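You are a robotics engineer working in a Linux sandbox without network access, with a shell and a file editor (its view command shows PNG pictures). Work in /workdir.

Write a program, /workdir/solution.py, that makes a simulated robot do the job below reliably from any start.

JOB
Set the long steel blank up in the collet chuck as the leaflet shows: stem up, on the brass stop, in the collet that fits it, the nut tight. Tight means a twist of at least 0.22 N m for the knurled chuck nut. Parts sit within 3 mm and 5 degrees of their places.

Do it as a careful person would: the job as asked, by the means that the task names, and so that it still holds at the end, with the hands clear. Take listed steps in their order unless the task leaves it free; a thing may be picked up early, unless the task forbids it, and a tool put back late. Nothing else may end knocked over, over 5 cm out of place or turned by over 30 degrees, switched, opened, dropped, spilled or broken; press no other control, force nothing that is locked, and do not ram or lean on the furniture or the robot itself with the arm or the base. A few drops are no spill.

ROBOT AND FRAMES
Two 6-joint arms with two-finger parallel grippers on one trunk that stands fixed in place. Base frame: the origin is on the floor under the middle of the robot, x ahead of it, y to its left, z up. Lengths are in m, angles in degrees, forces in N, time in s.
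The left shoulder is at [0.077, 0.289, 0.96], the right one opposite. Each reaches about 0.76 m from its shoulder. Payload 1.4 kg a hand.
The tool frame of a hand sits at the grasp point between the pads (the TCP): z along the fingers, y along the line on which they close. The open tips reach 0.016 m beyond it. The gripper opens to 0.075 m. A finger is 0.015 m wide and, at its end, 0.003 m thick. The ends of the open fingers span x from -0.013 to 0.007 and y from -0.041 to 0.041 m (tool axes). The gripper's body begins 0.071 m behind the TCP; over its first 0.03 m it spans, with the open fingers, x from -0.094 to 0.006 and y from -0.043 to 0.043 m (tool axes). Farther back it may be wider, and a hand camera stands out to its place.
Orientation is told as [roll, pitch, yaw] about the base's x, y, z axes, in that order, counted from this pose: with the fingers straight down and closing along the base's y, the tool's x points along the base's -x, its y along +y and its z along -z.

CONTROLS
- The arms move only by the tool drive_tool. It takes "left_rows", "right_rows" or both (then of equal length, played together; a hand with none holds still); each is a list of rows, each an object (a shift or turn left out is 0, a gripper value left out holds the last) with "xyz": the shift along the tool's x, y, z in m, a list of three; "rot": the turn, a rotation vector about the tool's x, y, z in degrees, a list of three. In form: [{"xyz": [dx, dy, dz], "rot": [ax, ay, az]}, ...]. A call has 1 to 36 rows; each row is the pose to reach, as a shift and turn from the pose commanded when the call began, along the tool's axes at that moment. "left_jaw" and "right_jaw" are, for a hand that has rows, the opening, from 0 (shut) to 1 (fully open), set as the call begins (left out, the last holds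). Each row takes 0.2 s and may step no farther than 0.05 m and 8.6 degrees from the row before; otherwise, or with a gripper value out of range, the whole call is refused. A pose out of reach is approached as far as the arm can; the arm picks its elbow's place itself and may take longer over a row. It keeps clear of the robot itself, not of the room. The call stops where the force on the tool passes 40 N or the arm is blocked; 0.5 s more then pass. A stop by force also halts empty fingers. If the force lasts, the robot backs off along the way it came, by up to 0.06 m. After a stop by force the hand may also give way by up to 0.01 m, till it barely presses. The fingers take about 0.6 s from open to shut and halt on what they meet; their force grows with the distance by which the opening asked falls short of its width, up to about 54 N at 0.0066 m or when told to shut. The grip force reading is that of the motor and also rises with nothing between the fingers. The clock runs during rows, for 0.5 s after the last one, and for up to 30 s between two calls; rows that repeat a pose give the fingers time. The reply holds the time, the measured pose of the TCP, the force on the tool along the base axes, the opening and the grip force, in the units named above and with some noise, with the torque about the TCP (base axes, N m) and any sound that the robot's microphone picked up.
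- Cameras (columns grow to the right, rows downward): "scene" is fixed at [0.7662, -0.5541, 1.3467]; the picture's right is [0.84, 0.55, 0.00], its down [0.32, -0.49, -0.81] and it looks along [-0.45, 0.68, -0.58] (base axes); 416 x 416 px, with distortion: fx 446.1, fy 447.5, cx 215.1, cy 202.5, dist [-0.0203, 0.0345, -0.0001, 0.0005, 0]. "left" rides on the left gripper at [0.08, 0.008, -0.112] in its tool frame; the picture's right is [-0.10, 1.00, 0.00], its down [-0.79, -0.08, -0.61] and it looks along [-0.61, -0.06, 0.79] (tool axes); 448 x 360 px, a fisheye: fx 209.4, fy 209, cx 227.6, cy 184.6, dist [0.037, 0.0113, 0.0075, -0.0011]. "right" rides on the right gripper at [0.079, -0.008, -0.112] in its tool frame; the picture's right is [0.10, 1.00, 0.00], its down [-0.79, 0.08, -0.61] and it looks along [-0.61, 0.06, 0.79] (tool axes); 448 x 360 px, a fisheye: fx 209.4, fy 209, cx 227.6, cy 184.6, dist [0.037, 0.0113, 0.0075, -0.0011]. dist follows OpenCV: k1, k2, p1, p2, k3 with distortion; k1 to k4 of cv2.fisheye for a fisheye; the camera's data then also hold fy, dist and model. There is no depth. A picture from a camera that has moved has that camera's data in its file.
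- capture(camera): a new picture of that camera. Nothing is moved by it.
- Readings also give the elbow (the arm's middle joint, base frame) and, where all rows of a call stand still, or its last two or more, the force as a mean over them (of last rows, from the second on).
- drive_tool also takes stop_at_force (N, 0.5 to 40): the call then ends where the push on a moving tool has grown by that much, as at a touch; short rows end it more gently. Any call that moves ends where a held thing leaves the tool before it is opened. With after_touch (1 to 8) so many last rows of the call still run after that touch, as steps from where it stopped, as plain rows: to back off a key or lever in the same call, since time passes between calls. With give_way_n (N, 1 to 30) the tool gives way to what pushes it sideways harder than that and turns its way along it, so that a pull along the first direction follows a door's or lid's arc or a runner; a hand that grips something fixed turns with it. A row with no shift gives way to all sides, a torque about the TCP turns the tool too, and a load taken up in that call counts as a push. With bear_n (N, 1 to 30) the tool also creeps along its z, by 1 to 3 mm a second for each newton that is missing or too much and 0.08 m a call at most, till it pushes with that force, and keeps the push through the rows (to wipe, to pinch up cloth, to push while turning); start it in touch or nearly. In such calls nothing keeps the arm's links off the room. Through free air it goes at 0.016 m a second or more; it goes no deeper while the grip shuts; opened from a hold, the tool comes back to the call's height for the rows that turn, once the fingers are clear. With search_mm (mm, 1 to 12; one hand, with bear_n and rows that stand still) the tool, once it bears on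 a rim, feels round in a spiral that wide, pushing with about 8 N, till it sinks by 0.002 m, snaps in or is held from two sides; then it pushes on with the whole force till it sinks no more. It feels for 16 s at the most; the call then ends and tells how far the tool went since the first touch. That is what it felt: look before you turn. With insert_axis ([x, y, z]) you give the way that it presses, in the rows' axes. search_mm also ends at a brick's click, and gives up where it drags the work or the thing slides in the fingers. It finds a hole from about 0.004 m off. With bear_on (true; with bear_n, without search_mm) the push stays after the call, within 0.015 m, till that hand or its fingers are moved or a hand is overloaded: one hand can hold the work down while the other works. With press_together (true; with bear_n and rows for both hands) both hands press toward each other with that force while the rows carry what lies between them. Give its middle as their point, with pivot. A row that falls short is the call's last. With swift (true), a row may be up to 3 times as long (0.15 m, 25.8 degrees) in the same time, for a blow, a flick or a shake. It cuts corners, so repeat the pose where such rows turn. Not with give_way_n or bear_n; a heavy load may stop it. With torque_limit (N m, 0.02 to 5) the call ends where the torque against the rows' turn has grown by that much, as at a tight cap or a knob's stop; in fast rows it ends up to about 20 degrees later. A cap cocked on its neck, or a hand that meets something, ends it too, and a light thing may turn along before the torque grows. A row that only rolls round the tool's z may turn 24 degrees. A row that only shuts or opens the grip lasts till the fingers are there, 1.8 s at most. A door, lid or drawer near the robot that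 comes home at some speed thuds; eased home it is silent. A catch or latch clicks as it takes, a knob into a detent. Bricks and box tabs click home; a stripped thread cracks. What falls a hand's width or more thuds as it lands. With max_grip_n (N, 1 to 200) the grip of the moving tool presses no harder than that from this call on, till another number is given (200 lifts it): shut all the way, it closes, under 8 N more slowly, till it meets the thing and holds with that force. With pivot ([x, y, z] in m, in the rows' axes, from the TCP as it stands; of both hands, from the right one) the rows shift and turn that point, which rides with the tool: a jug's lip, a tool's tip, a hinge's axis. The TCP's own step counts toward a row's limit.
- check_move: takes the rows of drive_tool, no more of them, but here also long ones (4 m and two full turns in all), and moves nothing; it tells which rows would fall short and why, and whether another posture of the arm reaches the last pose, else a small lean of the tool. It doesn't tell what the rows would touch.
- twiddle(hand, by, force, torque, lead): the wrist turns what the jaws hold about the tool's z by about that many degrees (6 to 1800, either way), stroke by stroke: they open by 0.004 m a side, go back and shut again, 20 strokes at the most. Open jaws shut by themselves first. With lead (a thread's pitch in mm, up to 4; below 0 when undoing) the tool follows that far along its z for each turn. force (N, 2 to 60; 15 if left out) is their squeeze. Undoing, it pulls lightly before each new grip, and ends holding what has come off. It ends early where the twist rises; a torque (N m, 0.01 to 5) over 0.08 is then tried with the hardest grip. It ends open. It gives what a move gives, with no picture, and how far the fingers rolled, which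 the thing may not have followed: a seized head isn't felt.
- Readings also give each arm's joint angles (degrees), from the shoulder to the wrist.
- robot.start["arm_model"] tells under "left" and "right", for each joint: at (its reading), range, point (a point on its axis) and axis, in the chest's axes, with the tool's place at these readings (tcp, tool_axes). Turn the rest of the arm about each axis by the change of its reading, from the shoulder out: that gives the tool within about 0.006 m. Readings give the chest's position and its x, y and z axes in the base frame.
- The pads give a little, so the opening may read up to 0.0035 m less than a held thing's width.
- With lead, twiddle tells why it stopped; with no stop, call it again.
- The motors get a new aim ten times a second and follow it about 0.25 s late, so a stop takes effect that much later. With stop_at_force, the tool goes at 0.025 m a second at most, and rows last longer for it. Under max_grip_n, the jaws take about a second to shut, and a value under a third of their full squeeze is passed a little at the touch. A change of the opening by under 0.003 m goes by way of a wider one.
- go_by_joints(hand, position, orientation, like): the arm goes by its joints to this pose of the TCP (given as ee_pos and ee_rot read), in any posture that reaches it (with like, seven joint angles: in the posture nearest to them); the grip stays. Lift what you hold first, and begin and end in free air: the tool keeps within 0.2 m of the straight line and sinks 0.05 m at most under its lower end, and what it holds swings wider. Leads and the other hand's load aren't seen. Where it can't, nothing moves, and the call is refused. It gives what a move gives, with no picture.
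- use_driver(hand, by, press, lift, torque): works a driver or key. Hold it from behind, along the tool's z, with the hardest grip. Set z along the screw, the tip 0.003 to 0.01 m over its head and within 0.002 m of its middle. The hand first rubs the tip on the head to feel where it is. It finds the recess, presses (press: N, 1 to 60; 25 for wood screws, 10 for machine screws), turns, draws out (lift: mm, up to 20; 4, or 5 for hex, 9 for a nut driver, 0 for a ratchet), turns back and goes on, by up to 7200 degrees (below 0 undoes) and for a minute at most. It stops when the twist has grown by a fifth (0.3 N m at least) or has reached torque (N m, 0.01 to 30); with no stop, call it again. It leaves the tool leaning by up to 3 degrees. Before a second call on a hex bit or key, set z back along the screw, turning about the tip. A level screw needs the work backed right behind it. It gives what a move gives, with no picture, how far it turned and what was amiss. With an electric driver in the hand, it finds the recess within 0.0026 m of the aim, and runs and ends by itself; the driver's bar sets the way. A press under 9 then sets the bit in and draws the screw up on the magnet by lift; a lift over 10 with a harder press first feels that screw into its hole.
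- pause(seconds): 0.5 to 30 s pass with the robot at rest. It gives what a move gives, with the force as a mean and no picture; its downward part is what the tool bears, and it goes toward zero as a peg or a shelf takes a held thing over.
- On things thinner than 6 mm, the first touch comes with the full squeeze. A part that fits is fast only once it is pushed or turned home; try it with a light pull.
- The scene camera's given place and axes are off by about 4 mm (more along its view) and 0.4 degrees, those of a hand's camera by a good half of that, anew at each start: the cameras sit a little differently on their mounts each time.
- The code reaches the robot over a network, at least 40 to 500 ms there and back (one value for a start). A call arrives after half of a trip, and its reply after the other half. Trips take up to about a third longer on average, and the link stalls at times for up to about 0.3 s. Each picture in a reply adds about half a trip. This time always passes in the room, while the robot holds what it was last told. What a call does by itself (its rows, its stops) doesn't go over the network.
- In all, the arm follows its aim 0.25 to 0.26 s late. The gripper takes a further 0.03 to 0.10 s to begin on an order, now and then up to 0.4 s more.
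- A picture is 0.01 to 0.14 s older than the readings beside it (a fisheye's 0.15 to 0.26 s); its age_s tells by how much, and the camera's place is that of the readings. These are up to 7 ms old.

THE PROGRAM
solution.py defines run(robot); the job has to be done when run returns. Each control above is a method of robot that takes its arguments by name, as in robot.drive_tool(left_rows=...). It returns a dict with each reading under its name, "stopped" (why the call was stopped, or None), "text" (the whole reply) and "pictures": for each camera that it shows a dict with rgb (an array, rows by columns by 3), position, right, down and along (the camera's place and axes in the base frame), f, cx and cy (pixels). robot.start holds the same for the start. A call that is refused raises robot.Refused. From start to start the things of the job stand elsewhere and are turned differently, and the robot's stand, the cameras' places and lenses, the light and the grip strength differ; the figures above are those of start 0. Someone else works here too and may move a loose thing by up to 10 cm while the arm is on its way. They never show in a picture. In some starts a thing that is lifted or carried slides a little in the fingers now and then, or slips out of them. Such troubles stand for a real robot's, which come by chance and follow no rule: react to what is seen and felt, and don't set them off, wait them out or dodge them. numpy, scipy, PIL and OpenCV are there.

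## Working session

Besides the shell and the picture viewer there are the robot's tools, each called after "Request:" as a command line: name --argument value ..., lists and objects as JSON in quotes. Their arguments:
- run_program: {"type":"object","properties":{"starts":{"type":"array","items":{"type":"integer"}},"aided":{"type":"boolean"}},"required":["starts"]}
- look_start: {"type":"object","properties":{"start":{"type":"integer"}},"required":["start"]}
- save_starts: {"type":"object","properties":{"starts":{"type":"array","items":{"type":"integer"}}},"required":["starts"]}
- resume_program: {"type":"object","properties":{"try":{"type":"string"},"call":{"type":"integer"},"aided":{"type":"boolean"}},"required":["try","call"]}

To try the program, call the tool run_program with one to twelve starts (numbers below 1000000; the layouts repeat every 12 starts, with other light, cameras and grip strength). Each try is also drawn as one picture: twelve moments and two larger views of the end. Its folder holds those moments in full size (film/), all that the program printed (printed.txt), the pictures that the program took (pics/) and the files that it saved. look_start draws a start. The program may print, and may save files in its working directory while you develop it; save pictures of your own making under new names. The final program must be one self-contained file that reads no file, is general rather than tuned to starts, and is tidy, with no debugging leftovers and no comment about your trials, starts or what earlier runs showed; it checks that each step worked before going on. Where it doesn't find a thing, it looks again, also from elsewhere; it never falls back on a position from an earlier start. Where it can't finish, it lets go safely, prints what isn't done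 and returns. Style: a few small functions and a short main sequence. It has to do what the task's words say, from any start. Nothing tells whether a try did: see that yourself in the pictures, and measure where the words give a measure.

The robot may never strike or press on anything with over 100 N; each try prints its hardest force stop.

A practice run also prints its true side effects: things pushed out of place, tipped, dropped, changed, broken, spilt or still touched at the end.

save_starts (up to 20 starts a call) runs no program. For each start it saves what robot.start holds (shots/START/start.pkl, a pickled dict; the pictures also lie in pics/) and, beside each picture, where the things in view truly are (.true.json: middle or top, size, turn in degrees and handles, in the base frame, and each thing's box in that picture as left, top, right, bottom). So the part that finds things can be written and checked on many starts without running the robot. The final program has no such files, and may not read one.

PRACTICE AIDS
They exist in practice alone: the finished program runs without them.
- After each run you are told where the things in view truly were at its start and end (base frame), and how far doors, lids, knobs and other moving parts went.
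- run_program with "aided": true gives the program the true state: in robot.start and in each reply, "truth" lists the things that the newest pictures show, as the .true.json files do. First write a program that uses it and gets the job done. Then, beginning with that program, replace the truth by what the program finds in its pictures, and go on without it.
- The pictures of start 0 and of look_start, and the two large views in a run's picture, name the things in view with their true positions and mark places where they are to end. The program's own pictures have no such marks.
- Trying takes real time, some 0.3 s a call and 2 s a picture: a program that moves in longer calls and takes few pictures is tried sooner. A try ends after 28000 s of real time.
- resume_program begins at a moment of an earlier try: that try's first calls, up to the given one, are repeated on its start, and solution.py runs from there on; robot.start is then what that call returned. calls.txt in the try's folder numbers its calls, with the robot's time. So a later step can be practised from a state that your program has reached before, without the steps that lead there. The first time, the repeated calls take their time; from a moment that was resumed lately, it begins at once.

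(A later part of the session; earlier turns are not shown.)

View /workdir/v/m.png

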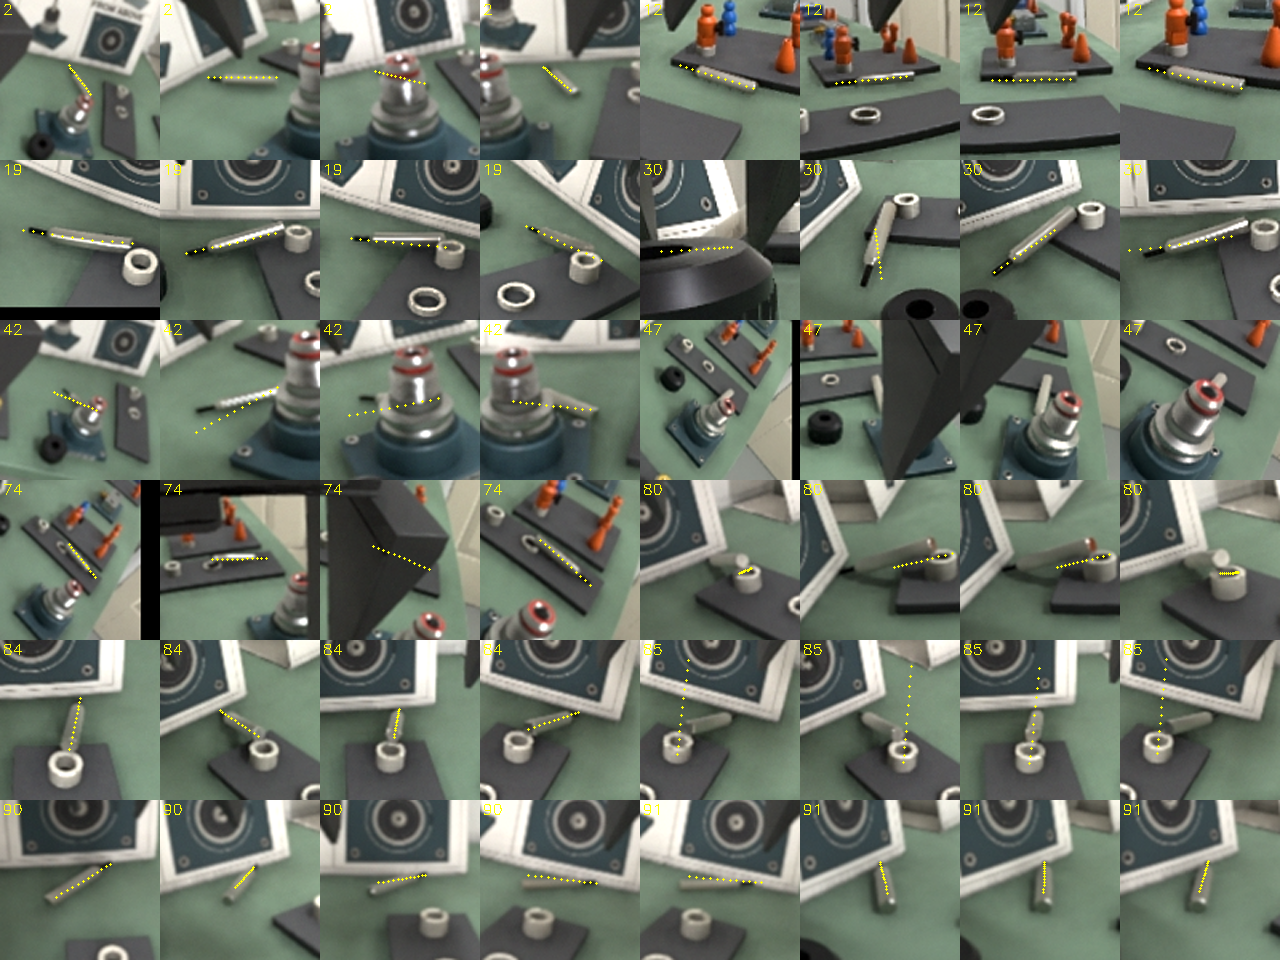

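```bash
cd /workdir/dev; ls; wc -l p1.py p2.py p3.py p4.py dbg.py; cat b.sh; cat p1.py
```

```text
b.sh
ba.pkl
bak020
bak022
bak026
bak028
bak031
bak034
bak035
bak037
bak039
base.py
cam.py
cov.pkl
dbg.py
dims1.py
dims2.py
e1.py
e2.py
e3.py
e4.py
e5.py
e6.py
e7.py
ed.py
ev.sh
fake.py
fits.py
fv.py
inj.py
inj2.py
inj3.py
inj4.py
kin.py
leaf.py
mont.py
moved.py
o.sh
obs.pkl
off.py
p.sh
p1.py
p2.py
p3.py
p3_old.py
p4.py
p4_old.py
partpics.py
probe_body.py
pv.py
r.sh
rb.sh
rings.py
s.sh
t1.py
t10.py
t11.py
t12.py
t13.py
t14.py
t15.py
t16.py
t17.py
t18.py
t19.py
t2.py
t20.py
t21.py
t22.py
t23.py
t24.py
t25.py
t26.py
t27.py
t28.py
t29.py
t3.py
t30.py
t31.py
t32.py
t33.py
t34.py
t35.py
t36.py
t37.py
t38.py
t39.py
t4.py
t40.py
t41.py
t42.py
t43.py
t44.py
t45.py
t46.py
t47.py
t48.py
t49.py
t5.py
t50.py
t51.py
t52.py
t53.py
t54.py
t55.py
t56.py
t57.py
t58.py
t59.py
t6.py
t60.py
t61.py
t62.py
t63.py
t64.py
t65.py
t66.py
t67.py
t68.py
t69.py
t7.py
t70.py
t71.py
t72.py
t73.py
t74.py
t75.py
t76.py
t77.py
t8.py
t9.py
tv.py
x_hand.py
x_scan.py
zf.py
  311 p1.py
  423 p2.py
  316 p3.py
  417 p4.py
   54 dbg.py
 1521 total
cd /workdir/dev; cat p1.py p2.py p3.py p4.py dbg.py $1 > ../solution.py
"""Set the long steel blank up in the collet chuck: brass stop, collet, blank, nut."""
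from itertools import product

import cv2
import numpy as np
from numpy.linalg import inv, norm
from scipy.spatial.transform import Rotation

MM, DEG = 0.001, np.pi / 180
X, Y, Z = np.eye(3)
BENCH, BOARD, MOUTH = 0.72, 0.01, 0.076


class Trouble(Exception):
    """A step did not work."""


class Lost(Trouble):
    """A part is no longer where it was."""


# ---------------------------------------------------------------- geometry

def pose(shift=(0, 0, 0), turn=(0, 0, 0)):
    """The 4 x 4 pose with this shift and this rotation vector."""
    frame = np.eye(4)
    frame[:3, :3], frame[:3, 3] = cv2.Rodrigues(np.array(turn, float))[0], shift
    return frame


def rotvec(frame):
    return Rotation.from_matrix(frame[:3, :3]).as_rotvec()


def placed(frame, points):
    return np.asarray(points) @ frame[:3, :3].T + frame[:3, 3]


def unit(vectors):
    return vectors / (norm(vectors, axis=-1, keepdims=True) + 1e-12)


def heading(angle):
    return np.stack([np.cos(angle), np.sin(angle), 0 * angle], -1)


def turned_solid(*profile):
    """Points on a convex turned shape, given as (radius, height) pairs in mm."""
    return np.concatenate([r * heading(np.arange(0, 360, 7.5) * DEG) + z * Z for r, z in profile]) * MM


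DOWN = pose(turn=np.pi * Y)


def hand_pose(point, yaw, lean):
    """Fingers down at the point, leaning forward by `lean` and closing on a level line."""
    return pose(point, yaw * Z) @ pose(turn=-lean * Y) @ DOWN


# ---------------------------------------------------------------- the robot's build

UPPER_ARM, FOREARM, WRIST_DROP, HAND = 0.264, np.array([-0.06, 0, 0.245]), 0.074, np.array([0.044, 0, 0.1663])
STRAIGHT = np.arctan2(-FOREARM[0], FOREARM[2])
JOINT_RANGE = np.array([[-100, -60, 24, -88, -88, -118], [100, 118, 170, 86, 88, 118]]) * DEG
JAW = 0.075
FINGER = np.array([[-57, 1.9, -43.6], [-6.5, 0, 15.5], [5.7, 0, 15.2], [6.1, 2.55, 15.6],
                   [6.1, 7.4, -11.8], [7.5, 25.5, -58.8]]) * MM


def links(sign, q):
    """The frames of the elbow, the wrist and the TCP at these joint angles."""
    elbow = pose([0.06, 0.3 * sign, 0.96], q[0] * Z) @ pose(0.02 * X, q[1] * Y) @ pose(UPPER_ARM * Z, q[2] * Y)
    wrist = elbow @ pose(FOREARM, (q[3] - np.pi) * Y)
    return elbow, wrist, wrist @ pose(-WRIST_DROP * Z, q[4] * X) @ pose(turn=q[5] * Z) @ DOWN @ pose(HAND)


def joints(sign, tcp):
    """The joint angles for a pose of the TCP; out of reach, the elbow comes out straight."""
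    x, y, z = placed(tcp, -HAND) - [0.06, 0.3 * sign, 0.96]
    swing = np.arctan2(y, x)
    rest = pose(turn=-swing * Z) @ tcp @ DOWN
    pitch = np.arctan2(rest[0, 2], rest[2, 2])
    out, up = np.hypot(x, y) - 0.02 + WRIST_DROP * np.sin(pitch), z + WRIST_DROP * np.cos(pitch)
    fore = norm(FOREARM)
    bend = np.arccos(np.clip((out ** 2 + up ** 2 - UPPER_ARM ** 2 - fore ** 2) / (2 * UPPER_ARM * fore), -1, 1))
    shoulder = np.arctan2(out, up) - np.arctan2(fore * np.sin(bend), UPPER_ARM + fore * np.cos(bend))
    elbow = bend + STRAIGHT
    return np.array([swing, shoulder, elbow, pitch + np.pi - shoulder - elbow,
                     -np.arcsin(rest[1, 2]), np.arctan2(rest[1, 0], rest[1, 1])])


def joint_room(q):
    """How far the joints are from their limits; a millimetre of reach that is left counts as a degree."""
    reach = (UPPER_ARM + norm(FOREARM)) * (1 - np.cos((q[2] - STRAIGHT) / 2)) - 0.002
    return min((q - JOINT_RANGE[0]).min(), (JOINT_RANGE[1] - q).min(), reach / MM * DEG)


def body_room(tcp):
    """How far the hand and its camera are from the robot's shoulders and the plate under them."""
    x, y, z = placed(tcp, [[0.087, 0, -0.121], [-0.01, 0.05, -0.08], [-0.01, -0.05, -0.08], [-0.07, 0, -0.15]]).T
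    return np.minimum(np.maximum(x - 0.185, z - 0.925), np.maximum(np.hypot(x - 0.06, abs(y) - 0.3) - 0.085, z - 1.08)).min()


# ---------------------------------------------------------------- estimation

class Belief:
    """A Kalman filter over named quantities: the errors of the arms and the places of things."""

    def __init__(self):
        self.mean, self.cov, self.slots = np.zeros(0), np.zeros((0, 0)), {}

    def __getitem__(self, name):
        return self.mean[self.slots[name]]

    def __contains__(self, name):
        return name in self.slots

    def spread(self, name):
        return self.cov[np.ix_(self.slots[name], self.slots[name])]

    def put(self, name, mean, sigma):
        """Start a quantity afresh."""
        if name not in self:
            self.slots[name] = len(self.mean) + np.arange(len(mean))
            self.mean, self.cov = np.pad(self.mean, (0, len(mean))), np.pad(self.cov, (0, len(mean)))
        self.loosen(name, sigma, keep=0)
        self.mean[self.slots[name]] = mean

    def loosen(self, name, sigma, keep=1):
        """Scale a quantity by `keep` and let it drift by `sigma`."""
        at, scale = self.slots[name], np.ones(len(self.mean))
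        scale[at] = keep
        self.mean, self.cov = self.mean * scale, self.cov * np.outer(scale, scale)
        self.cov[at, at] += np.square(sigma)

    def update(self, names, misfit, trust=1):
        """Take in measurements. misfit() gives a row for each, in sigmas; outliers lose their weight."""
        at = np.concatenate([self.slots[name] for name in names])
        prior = self.mean.copy()
        for tolerance in (60, 20, 8, 4, 3, 3):
            miss, slopes = misfit(), []
            for i in at:
                self.mean[i] += 1e-6
                slopes.append((misfit() - miss) / 1e-6)
                self.mean[i] -= 1e-6
            weight = trust / np.sqrt(1 + (miss ** 2).sum(1, keepdims=True) / tolerance ** 2)
            slope = (slopes * weight).reshape(len(at), -1).T
            spread = self.cov[:, at] @ slope.T
            gain = spread @ inv(slope @ spread[at] + np.eye(miss.size))
            self.mean = prior + gain @ (slope @ (self.mean - prior)[at] - (miss * weight).ravel())
        self.cov = self.cov - gain @ spread.T
        self.cov = (self.cov + self.cov.T) / 2


# ---------------------------------------------------------------- pictures

BRIGHT, RED, YELLOW, BLUE = np.float32([[0.7, 0.3, 0], [1, -0.7, -0.3], [0.8, 0.2, -1], [-0.8, -0.2, 1]])
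ANY_TINT = np.transpose([BRIGHT, RED])


def is_green(r, g, b):
    return (g > 1.08 * r) & (g > 1.08 * b) & (g > 30)


def is_teal(r, g, b):
    return (b > 1.17 * r) & (g > 1.1 * r) & (b > 0.98 * g) & (b < 1.35 * g)


def is_white(r, g, b):
    return (r > 115) & (g < 1.08 * r)


def is_steel(r, g, b):
    return (r > 75) & (g < 1.08 * r) & (b > 0.8 * r)


def is_ground_steel(r, g, b):
    return (r > 80) & (g < 1.05 * r) & (b > 0.83 * r) & (b < 0.97 * r)


def is_brass(r, g, b):
    return (r > 1.4 * b) & (g > 1.4 * b) & (g > 0.65 * r)


def is_red(r, g, b):
    return (r > 1.12 * g) & (r - g > 3.5 * (g - b)) & (r > 1.15 * b) & (r > 60)


def is_black(r, g, b):
    return (r < 64) & (g < 60) & (g < 1.12 * r + 5)


def is_grey(r, g, b):
    return (r < 115) & (g < 1.06 * r) & (b < 1.25 * r)


def is_plastic(r, g, b):
    return (r > 1.6 * g) & (g > 1.4 * b) | (b > 1.8 * r) & (b > 1.4 * g)


class View:
    """A picture, balanced on the green of the bench, and the way from places to its pixels."""

    def __init__(self, picture, arm=None):
        self.lens, self.arm = picture, arm
        self.given = np.eye(4)
        self.given[:3] = np.transpose([picture[key] for key in ("right", "down", "along", "position")])
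        rgb = np.float32(picture["rgb"])
        r, g, b = cv2.split(cv2.blur(rgb, (5, 5)) + 4)
        bench = rgb[(g * g > 1.25 * r * b) & (g > 35)]
        self.rgb = rgb * np.float32([95, 112, 95]) / np.median(bench, 0) if len(bench) > 500 else rgb
        self.open = cv2.erode(np.uint8(r + g + b > 18), np.ones((3, 3)), borderValue=0)
        if arm:
            self.q, self.width = arm.q, arm.width
            self.open = cv2.circle(self.open * 0, (round(picture["cx"]), round(picture["cy"])), 238, 1, -1)
            for piece in arm.pieces():
                corners = cv2.convexHull(np.int32(self.pixels(piece, arm.mount()).round()))
                cv2.fillConvexPoly(self.open, corners, 0)
            self.open = cv2.erode(self.open, np.ones((3, 3)), borderValue=0)

    def hand(self):
        return self.arm.tcp(self.q)

    def camera(self):
        return self.hand() @ self.arm.mount() if self.arm else self.given

    def pixels(self, points, camera=None):
        x, y, z = np.moveaxis(placed(inv(self.camera() if camera is None else camera), points), -1, 0)
        lens, radius = self.lens, np.hypot(x, y) + 1e-9
        fisheye = lens.get("model") == "fisheye"
        ideal = np.arctan2(radius, z) if fisheye else radius / np.maximum(z, 0.01)
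        terms = enumerate(lens.get("dist", [])[:4 if fisheye else 2], 1)
        scale = ideal * (1 + sum(k * ideal ** (2 * n) for n, k in terms)) / radius
        return np.stack([lens["cx"] + lens["f"] * x * scale, lens["cy"] + lens.get("fy", lens["f"]) * y * scale], -1)

    def at(self, pixels):
        """The colours at an array of pixels; NaN where the camera sees nothing or its own hand."""
        table = np.resize(np.float32(pixels), (pixels.size // 512 + 1, 256, 2))
        colours = cv2.remap(self.rgb, table, None, cv2.INTER_CUBIC)
        colours[cv2.remap(self.open, table, None, cv2.INTER_NEAREST) == 0] = np.nan
        return np.resize(colours, (*pixels.shape[:-1], 3))

    def tone(self, tint, pixels, floor=20):
        """How much of a tint there is at these pixels; with a low floor, shade only adds a constant."""
        return np.log((np.maximum(self.at(pixels), 0) + floor) / (80 + floor)) @ tint * (80 + floor)

    def colours(self, points):
        return np.moveaxis(self.at(self.pixels(points)) + 4, -1, 0)

    def shows(self, test, points):
        return test(*self.colours(points))


def grid(centre, half, step):
    ticks = np.arange(-round(half / step), round(half / step) + 1) * step
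    return centre + ticks[:, None, None] * X + ticks[None, :, None] * Y


def share(mask, inner, outer, step):
    """For each cell of a grid, the share of the ring round it in which the mask holds."""
    radius = norm(grid(0, outer, step), axis=2)
    ring = np.float32((radius >= inner) & (radius <= outer))
    return cv2.filter2D(np.float32(mask), -1, ring / ring.sum(), borderType=cv2.BORDER_CONSTANT)


def summit(before, top, after):
    """Where the parabola through three evenly spaced values has its top."""
    return np.clip(0.5 * (before - after) / np.minimum(before - 2 * top + after, -1e-6), -1, 1)


# name: tint, inner and outer radius, darkness of the middle, height
RINGS = {"chuck": (BRIGHT, 2.0 * MM, 4.9 * MM, 0.9, BENCH + 12.5 * MM),
         "yellow ring": (YELLOW, 5 * MM, 10.7 * MM, 0, BENCH + 46.3 * MM),
         "blue ring": (BLUE, 4 * MM, 10.7 * MM, 0, BENCH + 46.3 * MM),
         "collet seat": (BRIGHT, 10.2 * MM, 13.7 * MM, 0, BENCH + 17.7 * MM),
         "stop seat": (BRIGHT, 8.5 * MM, 12.2 * MM, 0, BENCH + 14.9 * MM)}
BOLTS = np.array([[-41, -32.5, 0], [41, -32.5, 0], [41, 32.5, 0], [-41, 32.5, 0]]) * MM


def ring_matches(view, name, centre, reach, step=0.5 * MM):
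    """Where, near a place, the view shows a level ring of this kind: (likeness, place), the best first."""
    tint, inner, outer, dark, height = RINGS[name]
    radius = norm(grid(0, outer + 2.5 * MM, step), axis=2)
    disc = np.float32(radius <= outer + 2.2 * MM)
    ring = np.float32((1 + dark) * np.tanh((radius - inner) / (0.9 * MM)) - np.tanh((radius - outer) / (0.9 * MM)))
    ring = (ring - np.average(ring, weights=disc)) * disc
    places = grid(np.r_[centre[:2], height], reach + outer + 2.5 * MM, step)
    patch = view.tone(tint, view.pixels(places))
    hidden, patch = np.float32(np.isnan(patch)), np.nan_to_num(patch)
    if dark:  # tone down glints, and bring out the middle that a soft lens blurs
        patch = np.minimum(patch, 55)
        patch = 2.5 * patch - 1.5 * cv2.GaussianBlur(patch, (0, 0), 1.2 * MM / step)
    fit, total, squares, hidden = (cv2.matchTemplate(a, b, cv2.TM_CCORR) for a, b in
                                   ((patch, ring), (patch, disc), (patch ** 2, disc), (hidden, disc)))
    like = fit / norm(ring) / np.sqrt(abs(squares - total ** 2 / disc.sum()) + 25 * disc.sum())
    peaks = (like == cv2.dilate(like, np.ones((7, 7)))) & (like > 0.6) & (hidden < 0.5)
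    found = [(like[i, j], places[i + len(disc) // 2, j + len(disc) // 2]
              + step * (summit(*like[i - 1:i + 2, j]) * X + summit(*like[i, j - 1:j + 2]) * Y))
             for i, j in np.argwhere(peaks[1:-1, 1:-1]) + 1]
    return sorted(found, key=lambda match: -match[0])


def steepest(image, pixels, normals, reach):
    """The steepest fall of an image along each normal, or of a colour image the steepest change: place, steepness."""
    steps = np.arange(-reach - 1.5, reach + 1.51, 0.5)
    profile = image(pixels[:, None] + steps[:, None] * normals[:, None])
    fall = profile[:, :-4] + profile[:, 1:-3] - profile[:, 3:-1] - profile[:, 4:]
    fall = (fall if fall.ndim == 2 else norm(fall, axis=2)) / 3
    rows, best = np.arange(len(fall)), np.nan_to_num(fall[:, 1:-1]).argmax(1) + 1
    offset = steps[best + 2] + 0.5 * summit(fall[rows, best - 1], fall[rows, best], fall[rows, best + 1])
    return pixels + np.nan_to_num(offset)[:, None] * normals, np.where(abs(offset) < reach, fall[rows, best], 0)
```

```bash
cd /workdir/dev; cat p2.py
```

```text
# ---------------------------------------------------------------- arms

OUT_OF_REACH = "out of reach"


def row_count(move, shift, turn):
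    return int(max(norm(move[:3, 3]) / shift, norm(rotvec(move)) / turn)) + 1


class Arm:
    """An arm. Its poses are the true ones: the readings, corrected by the errors learnt from pictures."""

    PLAY = np.array([0.07, 0.06, 0.06, 0.1, 0.1, 0.12]) * DEG
    BACKLASH = 0.127 * DEG

    def __init__(self, robot, belief, side):
        self.robot, self.belief, self.side, self.sign = robot, belief, side, 1 if side == "left" else -1
        self.shoulder = np.array([0.06, 0.3 * self.sign, 0.96])
        self.errors = [side + kind for kind in (" offsets", " sag", " play", " mount", " shoulder")]
        sigmas = (np.array([1.2, 1.8, 1.5, 2.5, 2.5, 2.5]) * DEG, np.full(3, 0.2 * DEG), self.PLAY,
                  np.array([2.2, 1.5, 2.4, 3, 3, 3]) * MM, np.array([6, 6, 2]) * MM)
        for name, sigma in zip(self.errors, sigmas):
            belief.put(name, 0 * sigma, sigma)
        self.q = self.shortfall = np.zeros(6)
        self.note(robot.start)
        self.given_mount = inv(self.reading) @ View(robot.start["pictures"][side]).given
        self.seen_at, self.sightings, self.calibrated, self.held = self.q, 0, False, None

    def note(self, reply, swings=()):
        """Keep the readings of a reply. The first joint trails its motor, which came by way of `swings`."""
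        turn = Rotation.from_euler("xyz", reply[self.side + "_ee_rot"], degrees=True).as_rotvec()
        self.reading = pose(reply[self.side + "_ee_pos"], turn) @ DOWN
        q, swing = joints(self.sign, self.reading), self.q[0]
        for motor in [motor for motor in swings if abs(motor - q[0]) > 0.5 * DEG] + [q[0]]:
            swing = np.clip(swing, motor - self.BACKLASH, motor + self.BACKLASH)
        self.q, self.width = np.r_[swing, q[1:]], reply[self.side + "_grip_width"]
        self.force = np.array(reply.get(self.side + "_mean force", reply[self.side + "_contact_force"]))
        self.torque = np.array(reply[self.side + "_wrist_torque"])
        return reply["stopped"] or OUT_OF_REACH * (OUT_OF_REACH in reply["text"])

    def error(self, q):
        """How far the joints truly are from these readings: offsets, play, and sag and slack under gravity."""
        offsets, sag, play = (self.belief[name] for name in self.errors[:3])
        levers = np.sin(np.cumsum(q[1:4]))
        slack = self.BACKLASH * np.tanh([14 * levers[2], -6 * q[4]])
        return offsets + play + np.r_[0, (sag + 0.33 * DEG) * levers, 0, 0] + np.r_[0, 0, 0, slack, 0]

    def tcp(self, q=None):
        q = self.q if q is None else q
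        return pose(self.belief[self.errors[4]]) @ links(self.sign, q + self.error(q))[2]

    def readings_at(self, tcp):
        q = joints(self.sign, pose(-self.belief[self.errors[4]]) @ tcp)
        return q - self.error(q - self.error(q))

    def room(self, tcp):
        """How far the joints are from their limits at a pose; a millimetre from the robot's body counts as a degree."""
        q = self.readings_at(tcp)
        return min(joint_room(q), joint_room(q + self.error(q)) + 6 * DEG, body_room(tcp) / MM * DEG)

    def mount(self):
        shift, turn = self.belief[self.errors[3]].reshape(2, 3)
        return pose(shift) @ self.given_mount @ pose(turn=turn)

    def pieces(self):
        """The convex pieces of the hand that its camera sees, in the tool frame."""
        finger = np.r_[FINGER, [[0.007, 0.025, -0.073], [-0.08, 0, -0.073]]] + self.width / 2 * Y
        body = [[x, y * side, z] for x, y, z in ((0.006, 0.06, -0.068), (-0.03, 0.06, -0.058), (-0.01, 0.03, -0.14))
                for side in (-1, 0, 1)]
        return [finger[1:5], finger[1:5] * [1, -1, 1], finger[[0, 1, 4, 5, 6, 7]],
                finger[[0, 1, 4, 5, 6, 7]] * [1, -1, 1], np.array(body)]

    def spheres(self, tcp, width):
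        """Spheres (x, y, z, radius) that cover the arm's end, its load and its camera's line of sight."""
        elbow, wrist, _ = links(self.sign, joints(self.sign, tcp))
        finger = np.array([[3, 1, 13, 3], [-4, 1, 13, 3], [3, 2, 3, 4], [-13, 2, 3, 4], [2, 3, -10, 5], [-23, 3, -10, 5],
                           [0, 6, -25, 7], [-34, 6, -25, 7], [-4, 10, -43, 10], [-45, 10, -43, 10],
                           [-7, 13, -64, 15], [-33, 13, -64, 15], [-59, 13, -64, 15], [-84, 13, -64, 15]]) * MM
        finger[:, 1] += width / 2
        body = np.array([[x, y, -80, 20] for x in (-14, -44, -76) for y in (-26, 0, 26)]
                        + [[x, 4 * self.sign, -120, 12] for x in (5, 25, 45, 65)]
                        + [[-44, 0, -120, 34], [-44, 0, -165, 38], [87, 8 * self.sign, -121, 20]]
                        + [[x, x / 10 * self.sign, -1.4 * x, 3] for x in (26, 42, 58)]) * MM
        spheres = np.r_[finger, finger * [1, -1, 1, 1], body]
        if self.held:
            spheres = np.r_[spheres, np.c_[placed(self.held.anchor, self.held.rim_spheres), np.full(12, 0.004)]]
        spheres[:, :3] = placed(tcp, spheres[:, :3])
        forearm = np.linspace(elbow[:3, 3], wrist[:3, 3], 4)
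        return np.r_[spheres, np.c_[np.r_[forearm, placed(wrist, [[0.065, 0, -WRIST_DROP]])], np.full(5, 0.05)]]

    def drive(self, poses, width=None, **options):
        """Go through these poses; tell why the move was stopped, if it was."""
        way = np.array([self.q + self.shortfall])
        for q in map(self.readings_at, poses):
            count = row_count(inv(links(self.sign, way[-1])[2]) @ links(self.sign, q)[2], 0.04, 8 * DEG)
            way = np.r_[way, np.linspace(way[-1], q, count + 1)[1:]][:37]
        steps = [inv(links(self.sign, way[0])[2]) @ links(self.sign, q)[2] for q in way[1:]]
        rows = [{"xyz": step[:3, 3].tolist(), "rot": (rotvec(step) / DEG).tolist()} for step in steps]
        if width is not None:
            options[self.side + "_jaw"] = float(np.clip(width / JAW, 0, 1))
        stopped = self.note(self.robot.drive_tool(**{self.side + "_rows": rows}, **options), way[:, 0])
        behind = np.r_[(way[-1] - self.q)[:5], 0]
        self.shortfall = behind * (not stopped and abs(behind).max() > 1.8 * DEG)
        self.check_grip(stopped)
        return stopped

    def check_grip(self, stopped=""):
        if self.held and (self.width < 1.3 * self.held.radius or "left the tool" in stopped):
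            part = self.let_go()
            part.fallen = True
            raise Lost(f"the {part.name} slipped out of the fingers")

    def let_go(self):
        """Open the fingers from what they hold."""
        part, self.held = self.held, None
        part.put(part.frame(), LOOSE)
        self.drive([self.tcp()] * 2, 2 * part.radius + 0.012)
        return part

    def line(self, goal, step):
        """The poses on the straight way to a goal."""
        start = self.tcp()
        way = inv(start) @ goal
        count = min(row_count(way, step, 6 * DEG), 30)
        return [start @ pose(way[:3, 3] * t, rotvec(way) * t) for t in np.linspace(0, 1, count + 1)[1:]]

    def shift(self, way, step, **options):
        return self.drive(self.line(pose(way) @ self.tcp(), step), **options)

    def ascent(self, tcp):
        """The poses above a pose, 2 cm apart, drawn in toward the shoulder where the reach asks for it."""
        way, inward = [tcp], -heading(self.readings_at(tcp)[0])
        for lift in np.arange(0.01, BENCH + 0.28 - tcp[2, 3], 0.01):
            tries = [pose(0.01 * Z + back * inward) @ way[-1] for back in (0, 0.004, 0.008, 0.013, 0.021) if back < lift]
            raised = max(tries, key=lambda raised: round(min(self.room(raised) / DEG, 7)))
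            way.append(raised if self.room(raised) > min(self.room(tcp) - DEG, 5 * DEG) else way[-1])
        return way[::2]

    def view(self):
        """A new picture from this hand, at rest."""
        self.note(self.robot.pause(seconds=0.5))
        self.check_grip()
        keep = np.exp(-abs(self.q - self.seen_at).max() / (30 * DEG) - 0.06)
        self.belief.loosen(self.errors[2], self.PLAY * np.sqrt(1 - keep ** 2), keep)
        self.seen_at = self.q
        return View(self.robot.capture(camera=self.side)["pictures"][self.side], self)


# ---------------------------------------------------------------- the bench

class Bench:
    """What is known of the bench: its landmarks, the parts and what stands in the way."""

    def __init__(self, robot):
        self.robot, self.belief = robot, Belief()
        self.arms = [Arm(robot, self.belief, side) for side in ("left", "right")]
        self.views, self.posts, self.loose = [], {}, make_parts(self.belief)
        self.arm, self.leaflet = self.arms[0], None

    def chuck(self, height):
        return np.r_[self.belief["chuck"][:2], BENCH + height]

    def landmarks(self):
        marks = [("chuck", bolt) for bolt in placed(pose(self.chuck(0), self.belief["chuck"][2] * Z), BOLTS)]
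        marks += [(name, self.belief[name]) for name in list(RINGS)[1:] if name in self.belief]
        return [(name, np.r_[place[:2], RINGS[name][-1]]) for name, place in marks]

    def register(self, view, seen):
        """Correct the arm and the landmarks by the places at which a view shows landmarks {index: place}."""
        pixels = view.pixels(list(seen.values()))
        names = [self.landmarks()[i][0] for i in seen]
        view.arm.sightings += len(seen)
        sigma = np.array([[0.2 if name == "chuck" else 0.5 if "seat" in name else 0.3] for name in names])
        self.belief.update(view.arm.errors + sorted(set(names)), lambda: (
            view.pixels(np.array([place for _, place in self.landmarks()])[list(seen)]) - pixels) / sigma)

    def look(self, arm):
        """Take a picture from a hand and learn from the landmarks in it where the hand is."""
        view, matches = arm.view(), []
        reach = 0.008 if arm.calibrated else 0.012 if arm.sightings else 0.04
        for i, (name, place) in enumerate(self.landmarks()):
            sight = view.camera()[:3, 3] - place
            if sight[2] > (0.6 if "seat" in name else 0.35) * norm(sight):
                matches += [(i, found, found - place) for _, found in ring_matches(view, name, place, reach)[:1]]
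        alike = [{i: found for i, found, shift in matches if norm(shift - common) < 0.012} for _, _, common in matches]
        seen = max(alike, key=len, default={})
        if len(seen) > (0 if arm.sightings else 2):
            self.register(view, seen)
        self.views.append(view)
        return view

    def vacant(self, places):
        """Which of these places are before the leaflet and not taken by something that stands there."""
        vacant = placed(inv(self.leaflet), places * [1, 1, 0] + BENCH * Z)[..., 0] < 0.018
        for x, y, radius, top in sum(self.posts.values(), []):
            vacant &= (norm(places[..., :2] - [x, y], axis=-1) > radius + 0.004) | (top < BENCH + 0.02)
        return vacant

    def clearance(self, spheres, but=()):
        """The least distance of these spheres from the bench and what stands on it."""
        centres, radii = spheres[:, :3], spheres[:, 3]
        gaps = [centres[:, 2] - BENCH + np.where(radii > 0.011, -0.008, 0.015)]
        if self.leaflet is not None:
            gaps.append(-placed(inv(self.leaflet), centres)[:, 0] - 0.008 * (radii > 0.011))
        parts = {part.name: part.posts() for part in self.loose if part.anchor is not None and not part.holder}
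        for name, posts in {**self.posts, **parts}.items():
            for x, y, radius, top in posts if name not in but else ():
                beside, above = np.hypot(centres[:, 0] - x, centres[:, 1] - y) - radius, centres[:, 2] - top
                gaps.append(np.where(np.minimum(beside, above) > 0, np.hypot(beside, above), np.maximum(beside, above)))
        return (np.min(gaps, 0) - radii).min()


def route(bench, arm, goal, width):
    """The way to a goal, up, across and down, that keeps clear of things with the least lift."""
    options, ascents = [], (arm.ascent(arm.tcp()), arm.ascent(goal))
    for height, fold in [(height, 0) for height in np.arange(0.04, 0.29, 0.04)] + [(0.12, 20), (0.2, 20)]:
        up, down = (way[:1] + [tcp for tcp in way[1:] if tcp[2, 3] < BENCH + height] for way in ascents)
        ends = arm.readings_at(up[-1]), arm.readings_at(down[-1])
        count = int((abs(ends[1] - ends[0]).sum() / DEG + 3 * fold) / 7.5) + 2
        across = np.linspace(*ends, count) + np.outer(np.sin(np.linspace(0, np.pi, count)), [0, -fold, fold, 0, 0, 0]) * DEG
        way = up[1:] + [arm.tcp(q) for q in across[1:-1]] + down[::-1]
        gaps = np.array([min(bench.clearance(arm.spheres(tcp, max(width, arm.width))), 4 * body_room(tcp)) for tcp in way])
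        options.append(((np.maximum(0, 1 - gaps / 0.04) ** 4).sum() + height / 5 + fold / 400, way))
    return min(options, key=lambda option: option[0])[1]


def travel(bench, arm, goal, width=None):
    """Take a hand to a goal through free air; from where the arm falls short, the way is planned anew."""
    for _ in range(4):
        way, stopped = route(bench, arm, goal, width or 0), ""
        for first in range(0, len(way), 17):
            stopped = stopped or arm.drive(way[first:first + 17], width if first == 0 else None)
        if stopped != OUT_OF_REACH:
            break
    if stopped:
        raise Trouble(f"the arm was stopped on its way ({stopped})")


def park(bench, arm):
    travel(bench, arm, hand_pose([0.19, 0.4 * arm.sign, 1.0], 20 * DEG * arm.sign, 0))


def strain(bench, arm, tcp, width, but=(), roomy=0.02, slack=0):
    """How awkward a pose is: 0 with room to spare, infinite out of reach or in collision."""
    room = arm.room(tcp)
    gap = bench.clearance(arm.spheres(tcp, width), but) + slack if room > 0 else -1
    return np.inf if gap < 0 else max(0, 1 - room / (12 * DEG)) ** 2 + 3 * max(0, 1 - gap / roomy) ** 2


def vantage(bench, arm, point, yaw, lean, back=0.12):
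    """A pose from which the hand looks at a point, as near to this yaw and lean as it can."""
    def cost(option):
        return strain(bench, arm, option[1], JAW, roomy=0.06) + option[0]

    options = [(abs(a) / 40 + abs(b * DEG - lean) / (20 * DEG), hand_pose(point, yaw + a * DEG, b * DEG) @ pose(-back * Z))
               for a in range(-90, 91, 15) for b in range(0, 51, 10)]
    best = min(options, key=cost)
    return best[1] if cost(best) < np.inf else None


# ---------------------------------------------------------------- finding things

def chuck_candidates(views):
    """Places that look like the chuck's teal plate on the green bench, the likeliest first."""
    step = 4 * MM
    places, score = grid([0.45, 0, BENCH + 0.012], 0.64, step)[85:-75], 0
    for view in views:
        sight = view.camera()[:3, 3] - places
        teal = view.shows(is_teal, places) & (sight[..., 2] > 0.5 * norm(sight, axis=2))
        like = share(teal, 0.02, 0.046, step) * (1 - share(teal, 0.062, 0.08, step)) ** 4
        like *= share(view.shows(is_green, places), 0.06, 0.08, step)
        score = score + (0.5 * cv2.dilate(like, np.ones((15, 15))) + 0.1 * like if view.arm else like)
    for _ in range(4):
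        best = places[np.unravel_index(score.argmax(), score.shape)]
        if score.max() > 0.15:
            yield best
        score[norm(places - best, axis=2) < 0.09] = 0


def find_leaflet(views, chuck):
    """The frame of the leaflet's face, x pointing into it; its foot runs along the bench's front edge."""
    depths, best = np.arange(-0.16, 0.34, 0.003), (0.5, None)
    for angle in np.arange(-80, 81) * DEG:
        places = np.r_[chuck[:2], BENCH + 0.002] + depths[:, None, None] * heading(angle)
        places = places + np.arange(-0.2, 0.25, 0.01)[:, None] * heading(angle - np.pi / 2)
        green, white = (np.array([view.shows(test, places) for view in views]) for test in (is_green, is_white))
        foot = (green[:, :-4] & white[:, 4:]).any(0).mean(1) * (depths[2:-2] > 0.12)
        front = (~green[:, :-4] & green[:, 4:]).any(0).mean(1) * (depths[2:-2] < -0.04)
        foot = np.convolve(foot, [0.3, 0.4, 0.3], "same")
        if foot.max() + front.max() / 2 > best[0]:
            best = foot.max() + front.max() / 2, pose(places[foot.argmax() + 2, 20], angle * Z)
    return None if best[1] is None else best[1] @ pose(turn=20 * DEG * Y)


def find_bolts(view, near):
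    """The turn of the chuck's plate and the places of its bolts {index: place}, if the view shows three."""
    found = ring_matches(view, "chuck", near, 0.1, 0.6 * MM)[:14]
    best = (0, None)
    for a, b in ((a, b) for _, a in found for _, b in found if abs(norm(a - b) - 2 * BOLTS[1, 0]) < 0.01):
        turn = np.arctan2(*(b - a)[1::-1])
        corners = placed(pose(a, turn * Z), (BOLTS - BOLTS[0]) * norm(a - b) / (2 * BOLTS[1, 0]))
        bolts = {i: match for i in range(4) for match in found[::-1] if norm(match[1] - corners[i]) < 0.007}
        score = sum(like for like, _ in bolts.values())
        if len(bolts) > 2 and score > best[0] and view.shows(is_teal, grid(corners.mean(0), 0.04, 0.004)).mean() > 0.1:
            best = score, (turn, {i: bolts[i][1] for i in bolts})
    return best[1]


def fit_mount(arm, views):
    """Learn where the camera sits from the outline of the open fingers."""
    light = cv2.GaussianBlur(np.mean([view.rgb @ BRIGHT for view in views], 0), (0, 0), 0.7)
    sides = np.diff(FINGER, axis=0)
    spots = np.r_[np.linspace(0.35, 0.95, 8), 1.3, 1.6, 2.4, 2.5, 2.6, np.linspace(3.15, 3.85, 6), np.linspace(4.1, 4.7, 8)]
    along = sides[spots.astype(int)]
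    points = FINGER[spots.astype(int)] + along * (spots % 1)[:, None] + JAW / 2 * Y
    points, along = np.r_[points, points * [1, -1, 1]], np.r_[along, along * [-1, 1, -1]]

    def pixels(shift=0):
        return views[0].pixels(points + shift * along, arm.mount())

    for reach, sigma in ((9, 4), (4, 2), (2, 0.4)):
        normals = unit(pixels(0.01) - pixels()) @ [[0, -1], [1, 0]]
        image = -np.log(light + 10) if reach > 2 else -light
        found, _ = steepest(lambda at: cv2.remap(image, np.float32(at), None, cv2.INTER_CUBIC), pixels(), normals, reach)
        arm.belief.update(arm.errors[3:], lambda: ((pixels() - found) * normals).sum(1, keepdims=True) / sigma)


def bearing(arm, point):
    return np.arctan2(point[1] - 0.3 * arm.sign, point[0] - 0.06)


def sight_chuck(bench, arm, near):
    """Look for the chuck's bolts near a place; if they are there, tie this arm to them."""
    for turn, lean, aside in ((0, 0, 0.03), (40, 0, 0.03), (-40, 0, 0.03), (20, 0, 0.05), (-20, 0, 0.05), (0, 10, -0.02)):
        point = near + aside * heading(bearing(arm, near))
        goal = vantage(bench, arm, point, bearing(arm, near) + turn * DEG, lean * DEG, 0.14)
        if goal is None:
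            continue
        travel(bench, arm, goal, JAW)
        view = arm.view()
        found = find_bolts(view, near)
        if found:
            bench.belief.put("chuck", np.r_[near[:2], found[0]], [0.015, 0.015, 0.2])
            bench.register(view, found[1])
            bench.views.append(view)
            return True
    return False


def find_rings(bench):
    """Take the coloured rings and the empty seats on the grey boards as further landmarks."""
    def is_new(view, place):
        board = np.r_[place[:2], BENCH + BOARD] + turned_solid((24, 0))
        return view.shows(is_grey, board).mean() > 0.4 and all(norm(place - mark) > 0.03 for _, mark in bench.landmarks())

    for name in [name for name in list(RINGS)[1:] if name not in bench.belief]:
        found = [(like, place) for view in bench.views[-3:]
                 for like, place in ring_matches(view, name, bench.chuck(0), 0.26, 1.3 * MM)[:4] if like > 0.75 and is_new(view, place)]
        votes = [sum(like for like, other in found if norm(other - place) < 0.005) for _, place in found]
        if max(votes, default=0) > 1.6:
            bench.belief.put(name, found[np.argmax(votes)][1][:2], 0.005)


def calibrate(bench, arm):
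    """Look at the chuck and its surroundings from several sides, to learn the errors of an arm."""
    for turn, lean, aside in ((35, 0, 0), (70, 0, 0.04), (40, 20, 0.08), (0, 35, 0), (-35, 15, 0.06), (-70, 0, 0), (0, 15, 0.08)):
        yaw = bearing(arm, bench.chuck(0)) + arm.sign * turn * DEG
        goal = vantage(bench, arm, bench.chuck(0.012) + aside * heading(yaw), yaw, lean * DEG, 0.13)
        if goal is not None:
            travel(bench, arm, goal, JAW)
            bench.look(arm)
            find_rings(bench)
    fit_mount(arm, [view for view in bench.views if view.arm is arm])
    arm.calibrated = arm.sightings > 10


def find_posts(bench):
    """Upright cylinders (x, y, radius, top) round the chuck, the spare collets and the hose parts."""
    places = grid(bench.chuck(0.035), 0.42, 0.006)
    plastic = sum(view.shows(is_plastic, places) for view in bench.views)
    seen = sum(view.shows(lambda r, g, b: r == r, places) for view in bench.views)
    hoses = []
    for place in places[(plastic > 0.7 * seen) & (seen > 1) & (placed(inv(bench.leaflet), places)[..., 0] < -0.01)]:
        if all(norm(place[:2] - post[:2]) > 0.01 for post in hoses):
            hoses.append((*place[:2], 0.012, BENCH + 0.068))
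    marks = [(x, y, 0.014, z) for _, (x, y, z) in bench.landmarks()]
    if "collet seat" in bench.belief and "blue ring" in bench.belief:
        marks.append((*2 * bench.belief["collet seat"] - bench.belief["blue ring"], 0.014, BENCH + 0.046))
    return {"hoses": hoses, "marks": marks,
            "chuck": [(*bench.chuck(0)[:2], radius, BENCH + top) for radius, top in ((0.031, 0.032), (0.023, 0.052))],
            "nose": [(*bench.chuck(0)[:2], 0.015, BENCH + MOUTH)]}


def find_chuck(bench):
    """Take a close look at one likely place after another, until one is the chuck."""
    views = [View(bench.robot.start["pictures"][arm.side], arm) for arm in bench.arms]
    for arm in bench.arms:
        park(bench, arm)
    scene = View(bench.robot.capture(camera="scene")["pictures"]["scene"])
    for near in chuck_candidates(views + [scene]):
        if bench.leaflet is None:
            bench.leaflet = find_leaflet([scene], near)
        arm = bench.arm = bench.arms[0 if near[1] > -0.02 else 1]
        bench.posts["all"] = [(*near[:2], 0.5, BENCH + 0.1)]
        if sight_chuck(bench, arm, near):
            return
        park(bench, arm)
    raise Trouble("the chuck was not found")


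def survey(bench):
    """Find the chuck, what stands round it and the four parts."""
    find_chuck(bench)
    calibrate(bench, bench.arm)
    if bench.leaflet is None:
        bench.leaflet = find_leaflet(bench.views, bench.chuck(0))
    if bench.leaflet is None:
        raise Trouble("the leaflet was not found")
    bench.posts = find_posts(bench)
    for part in bench.loose:
        locate(bench, bench.views, part, 0.3)
```

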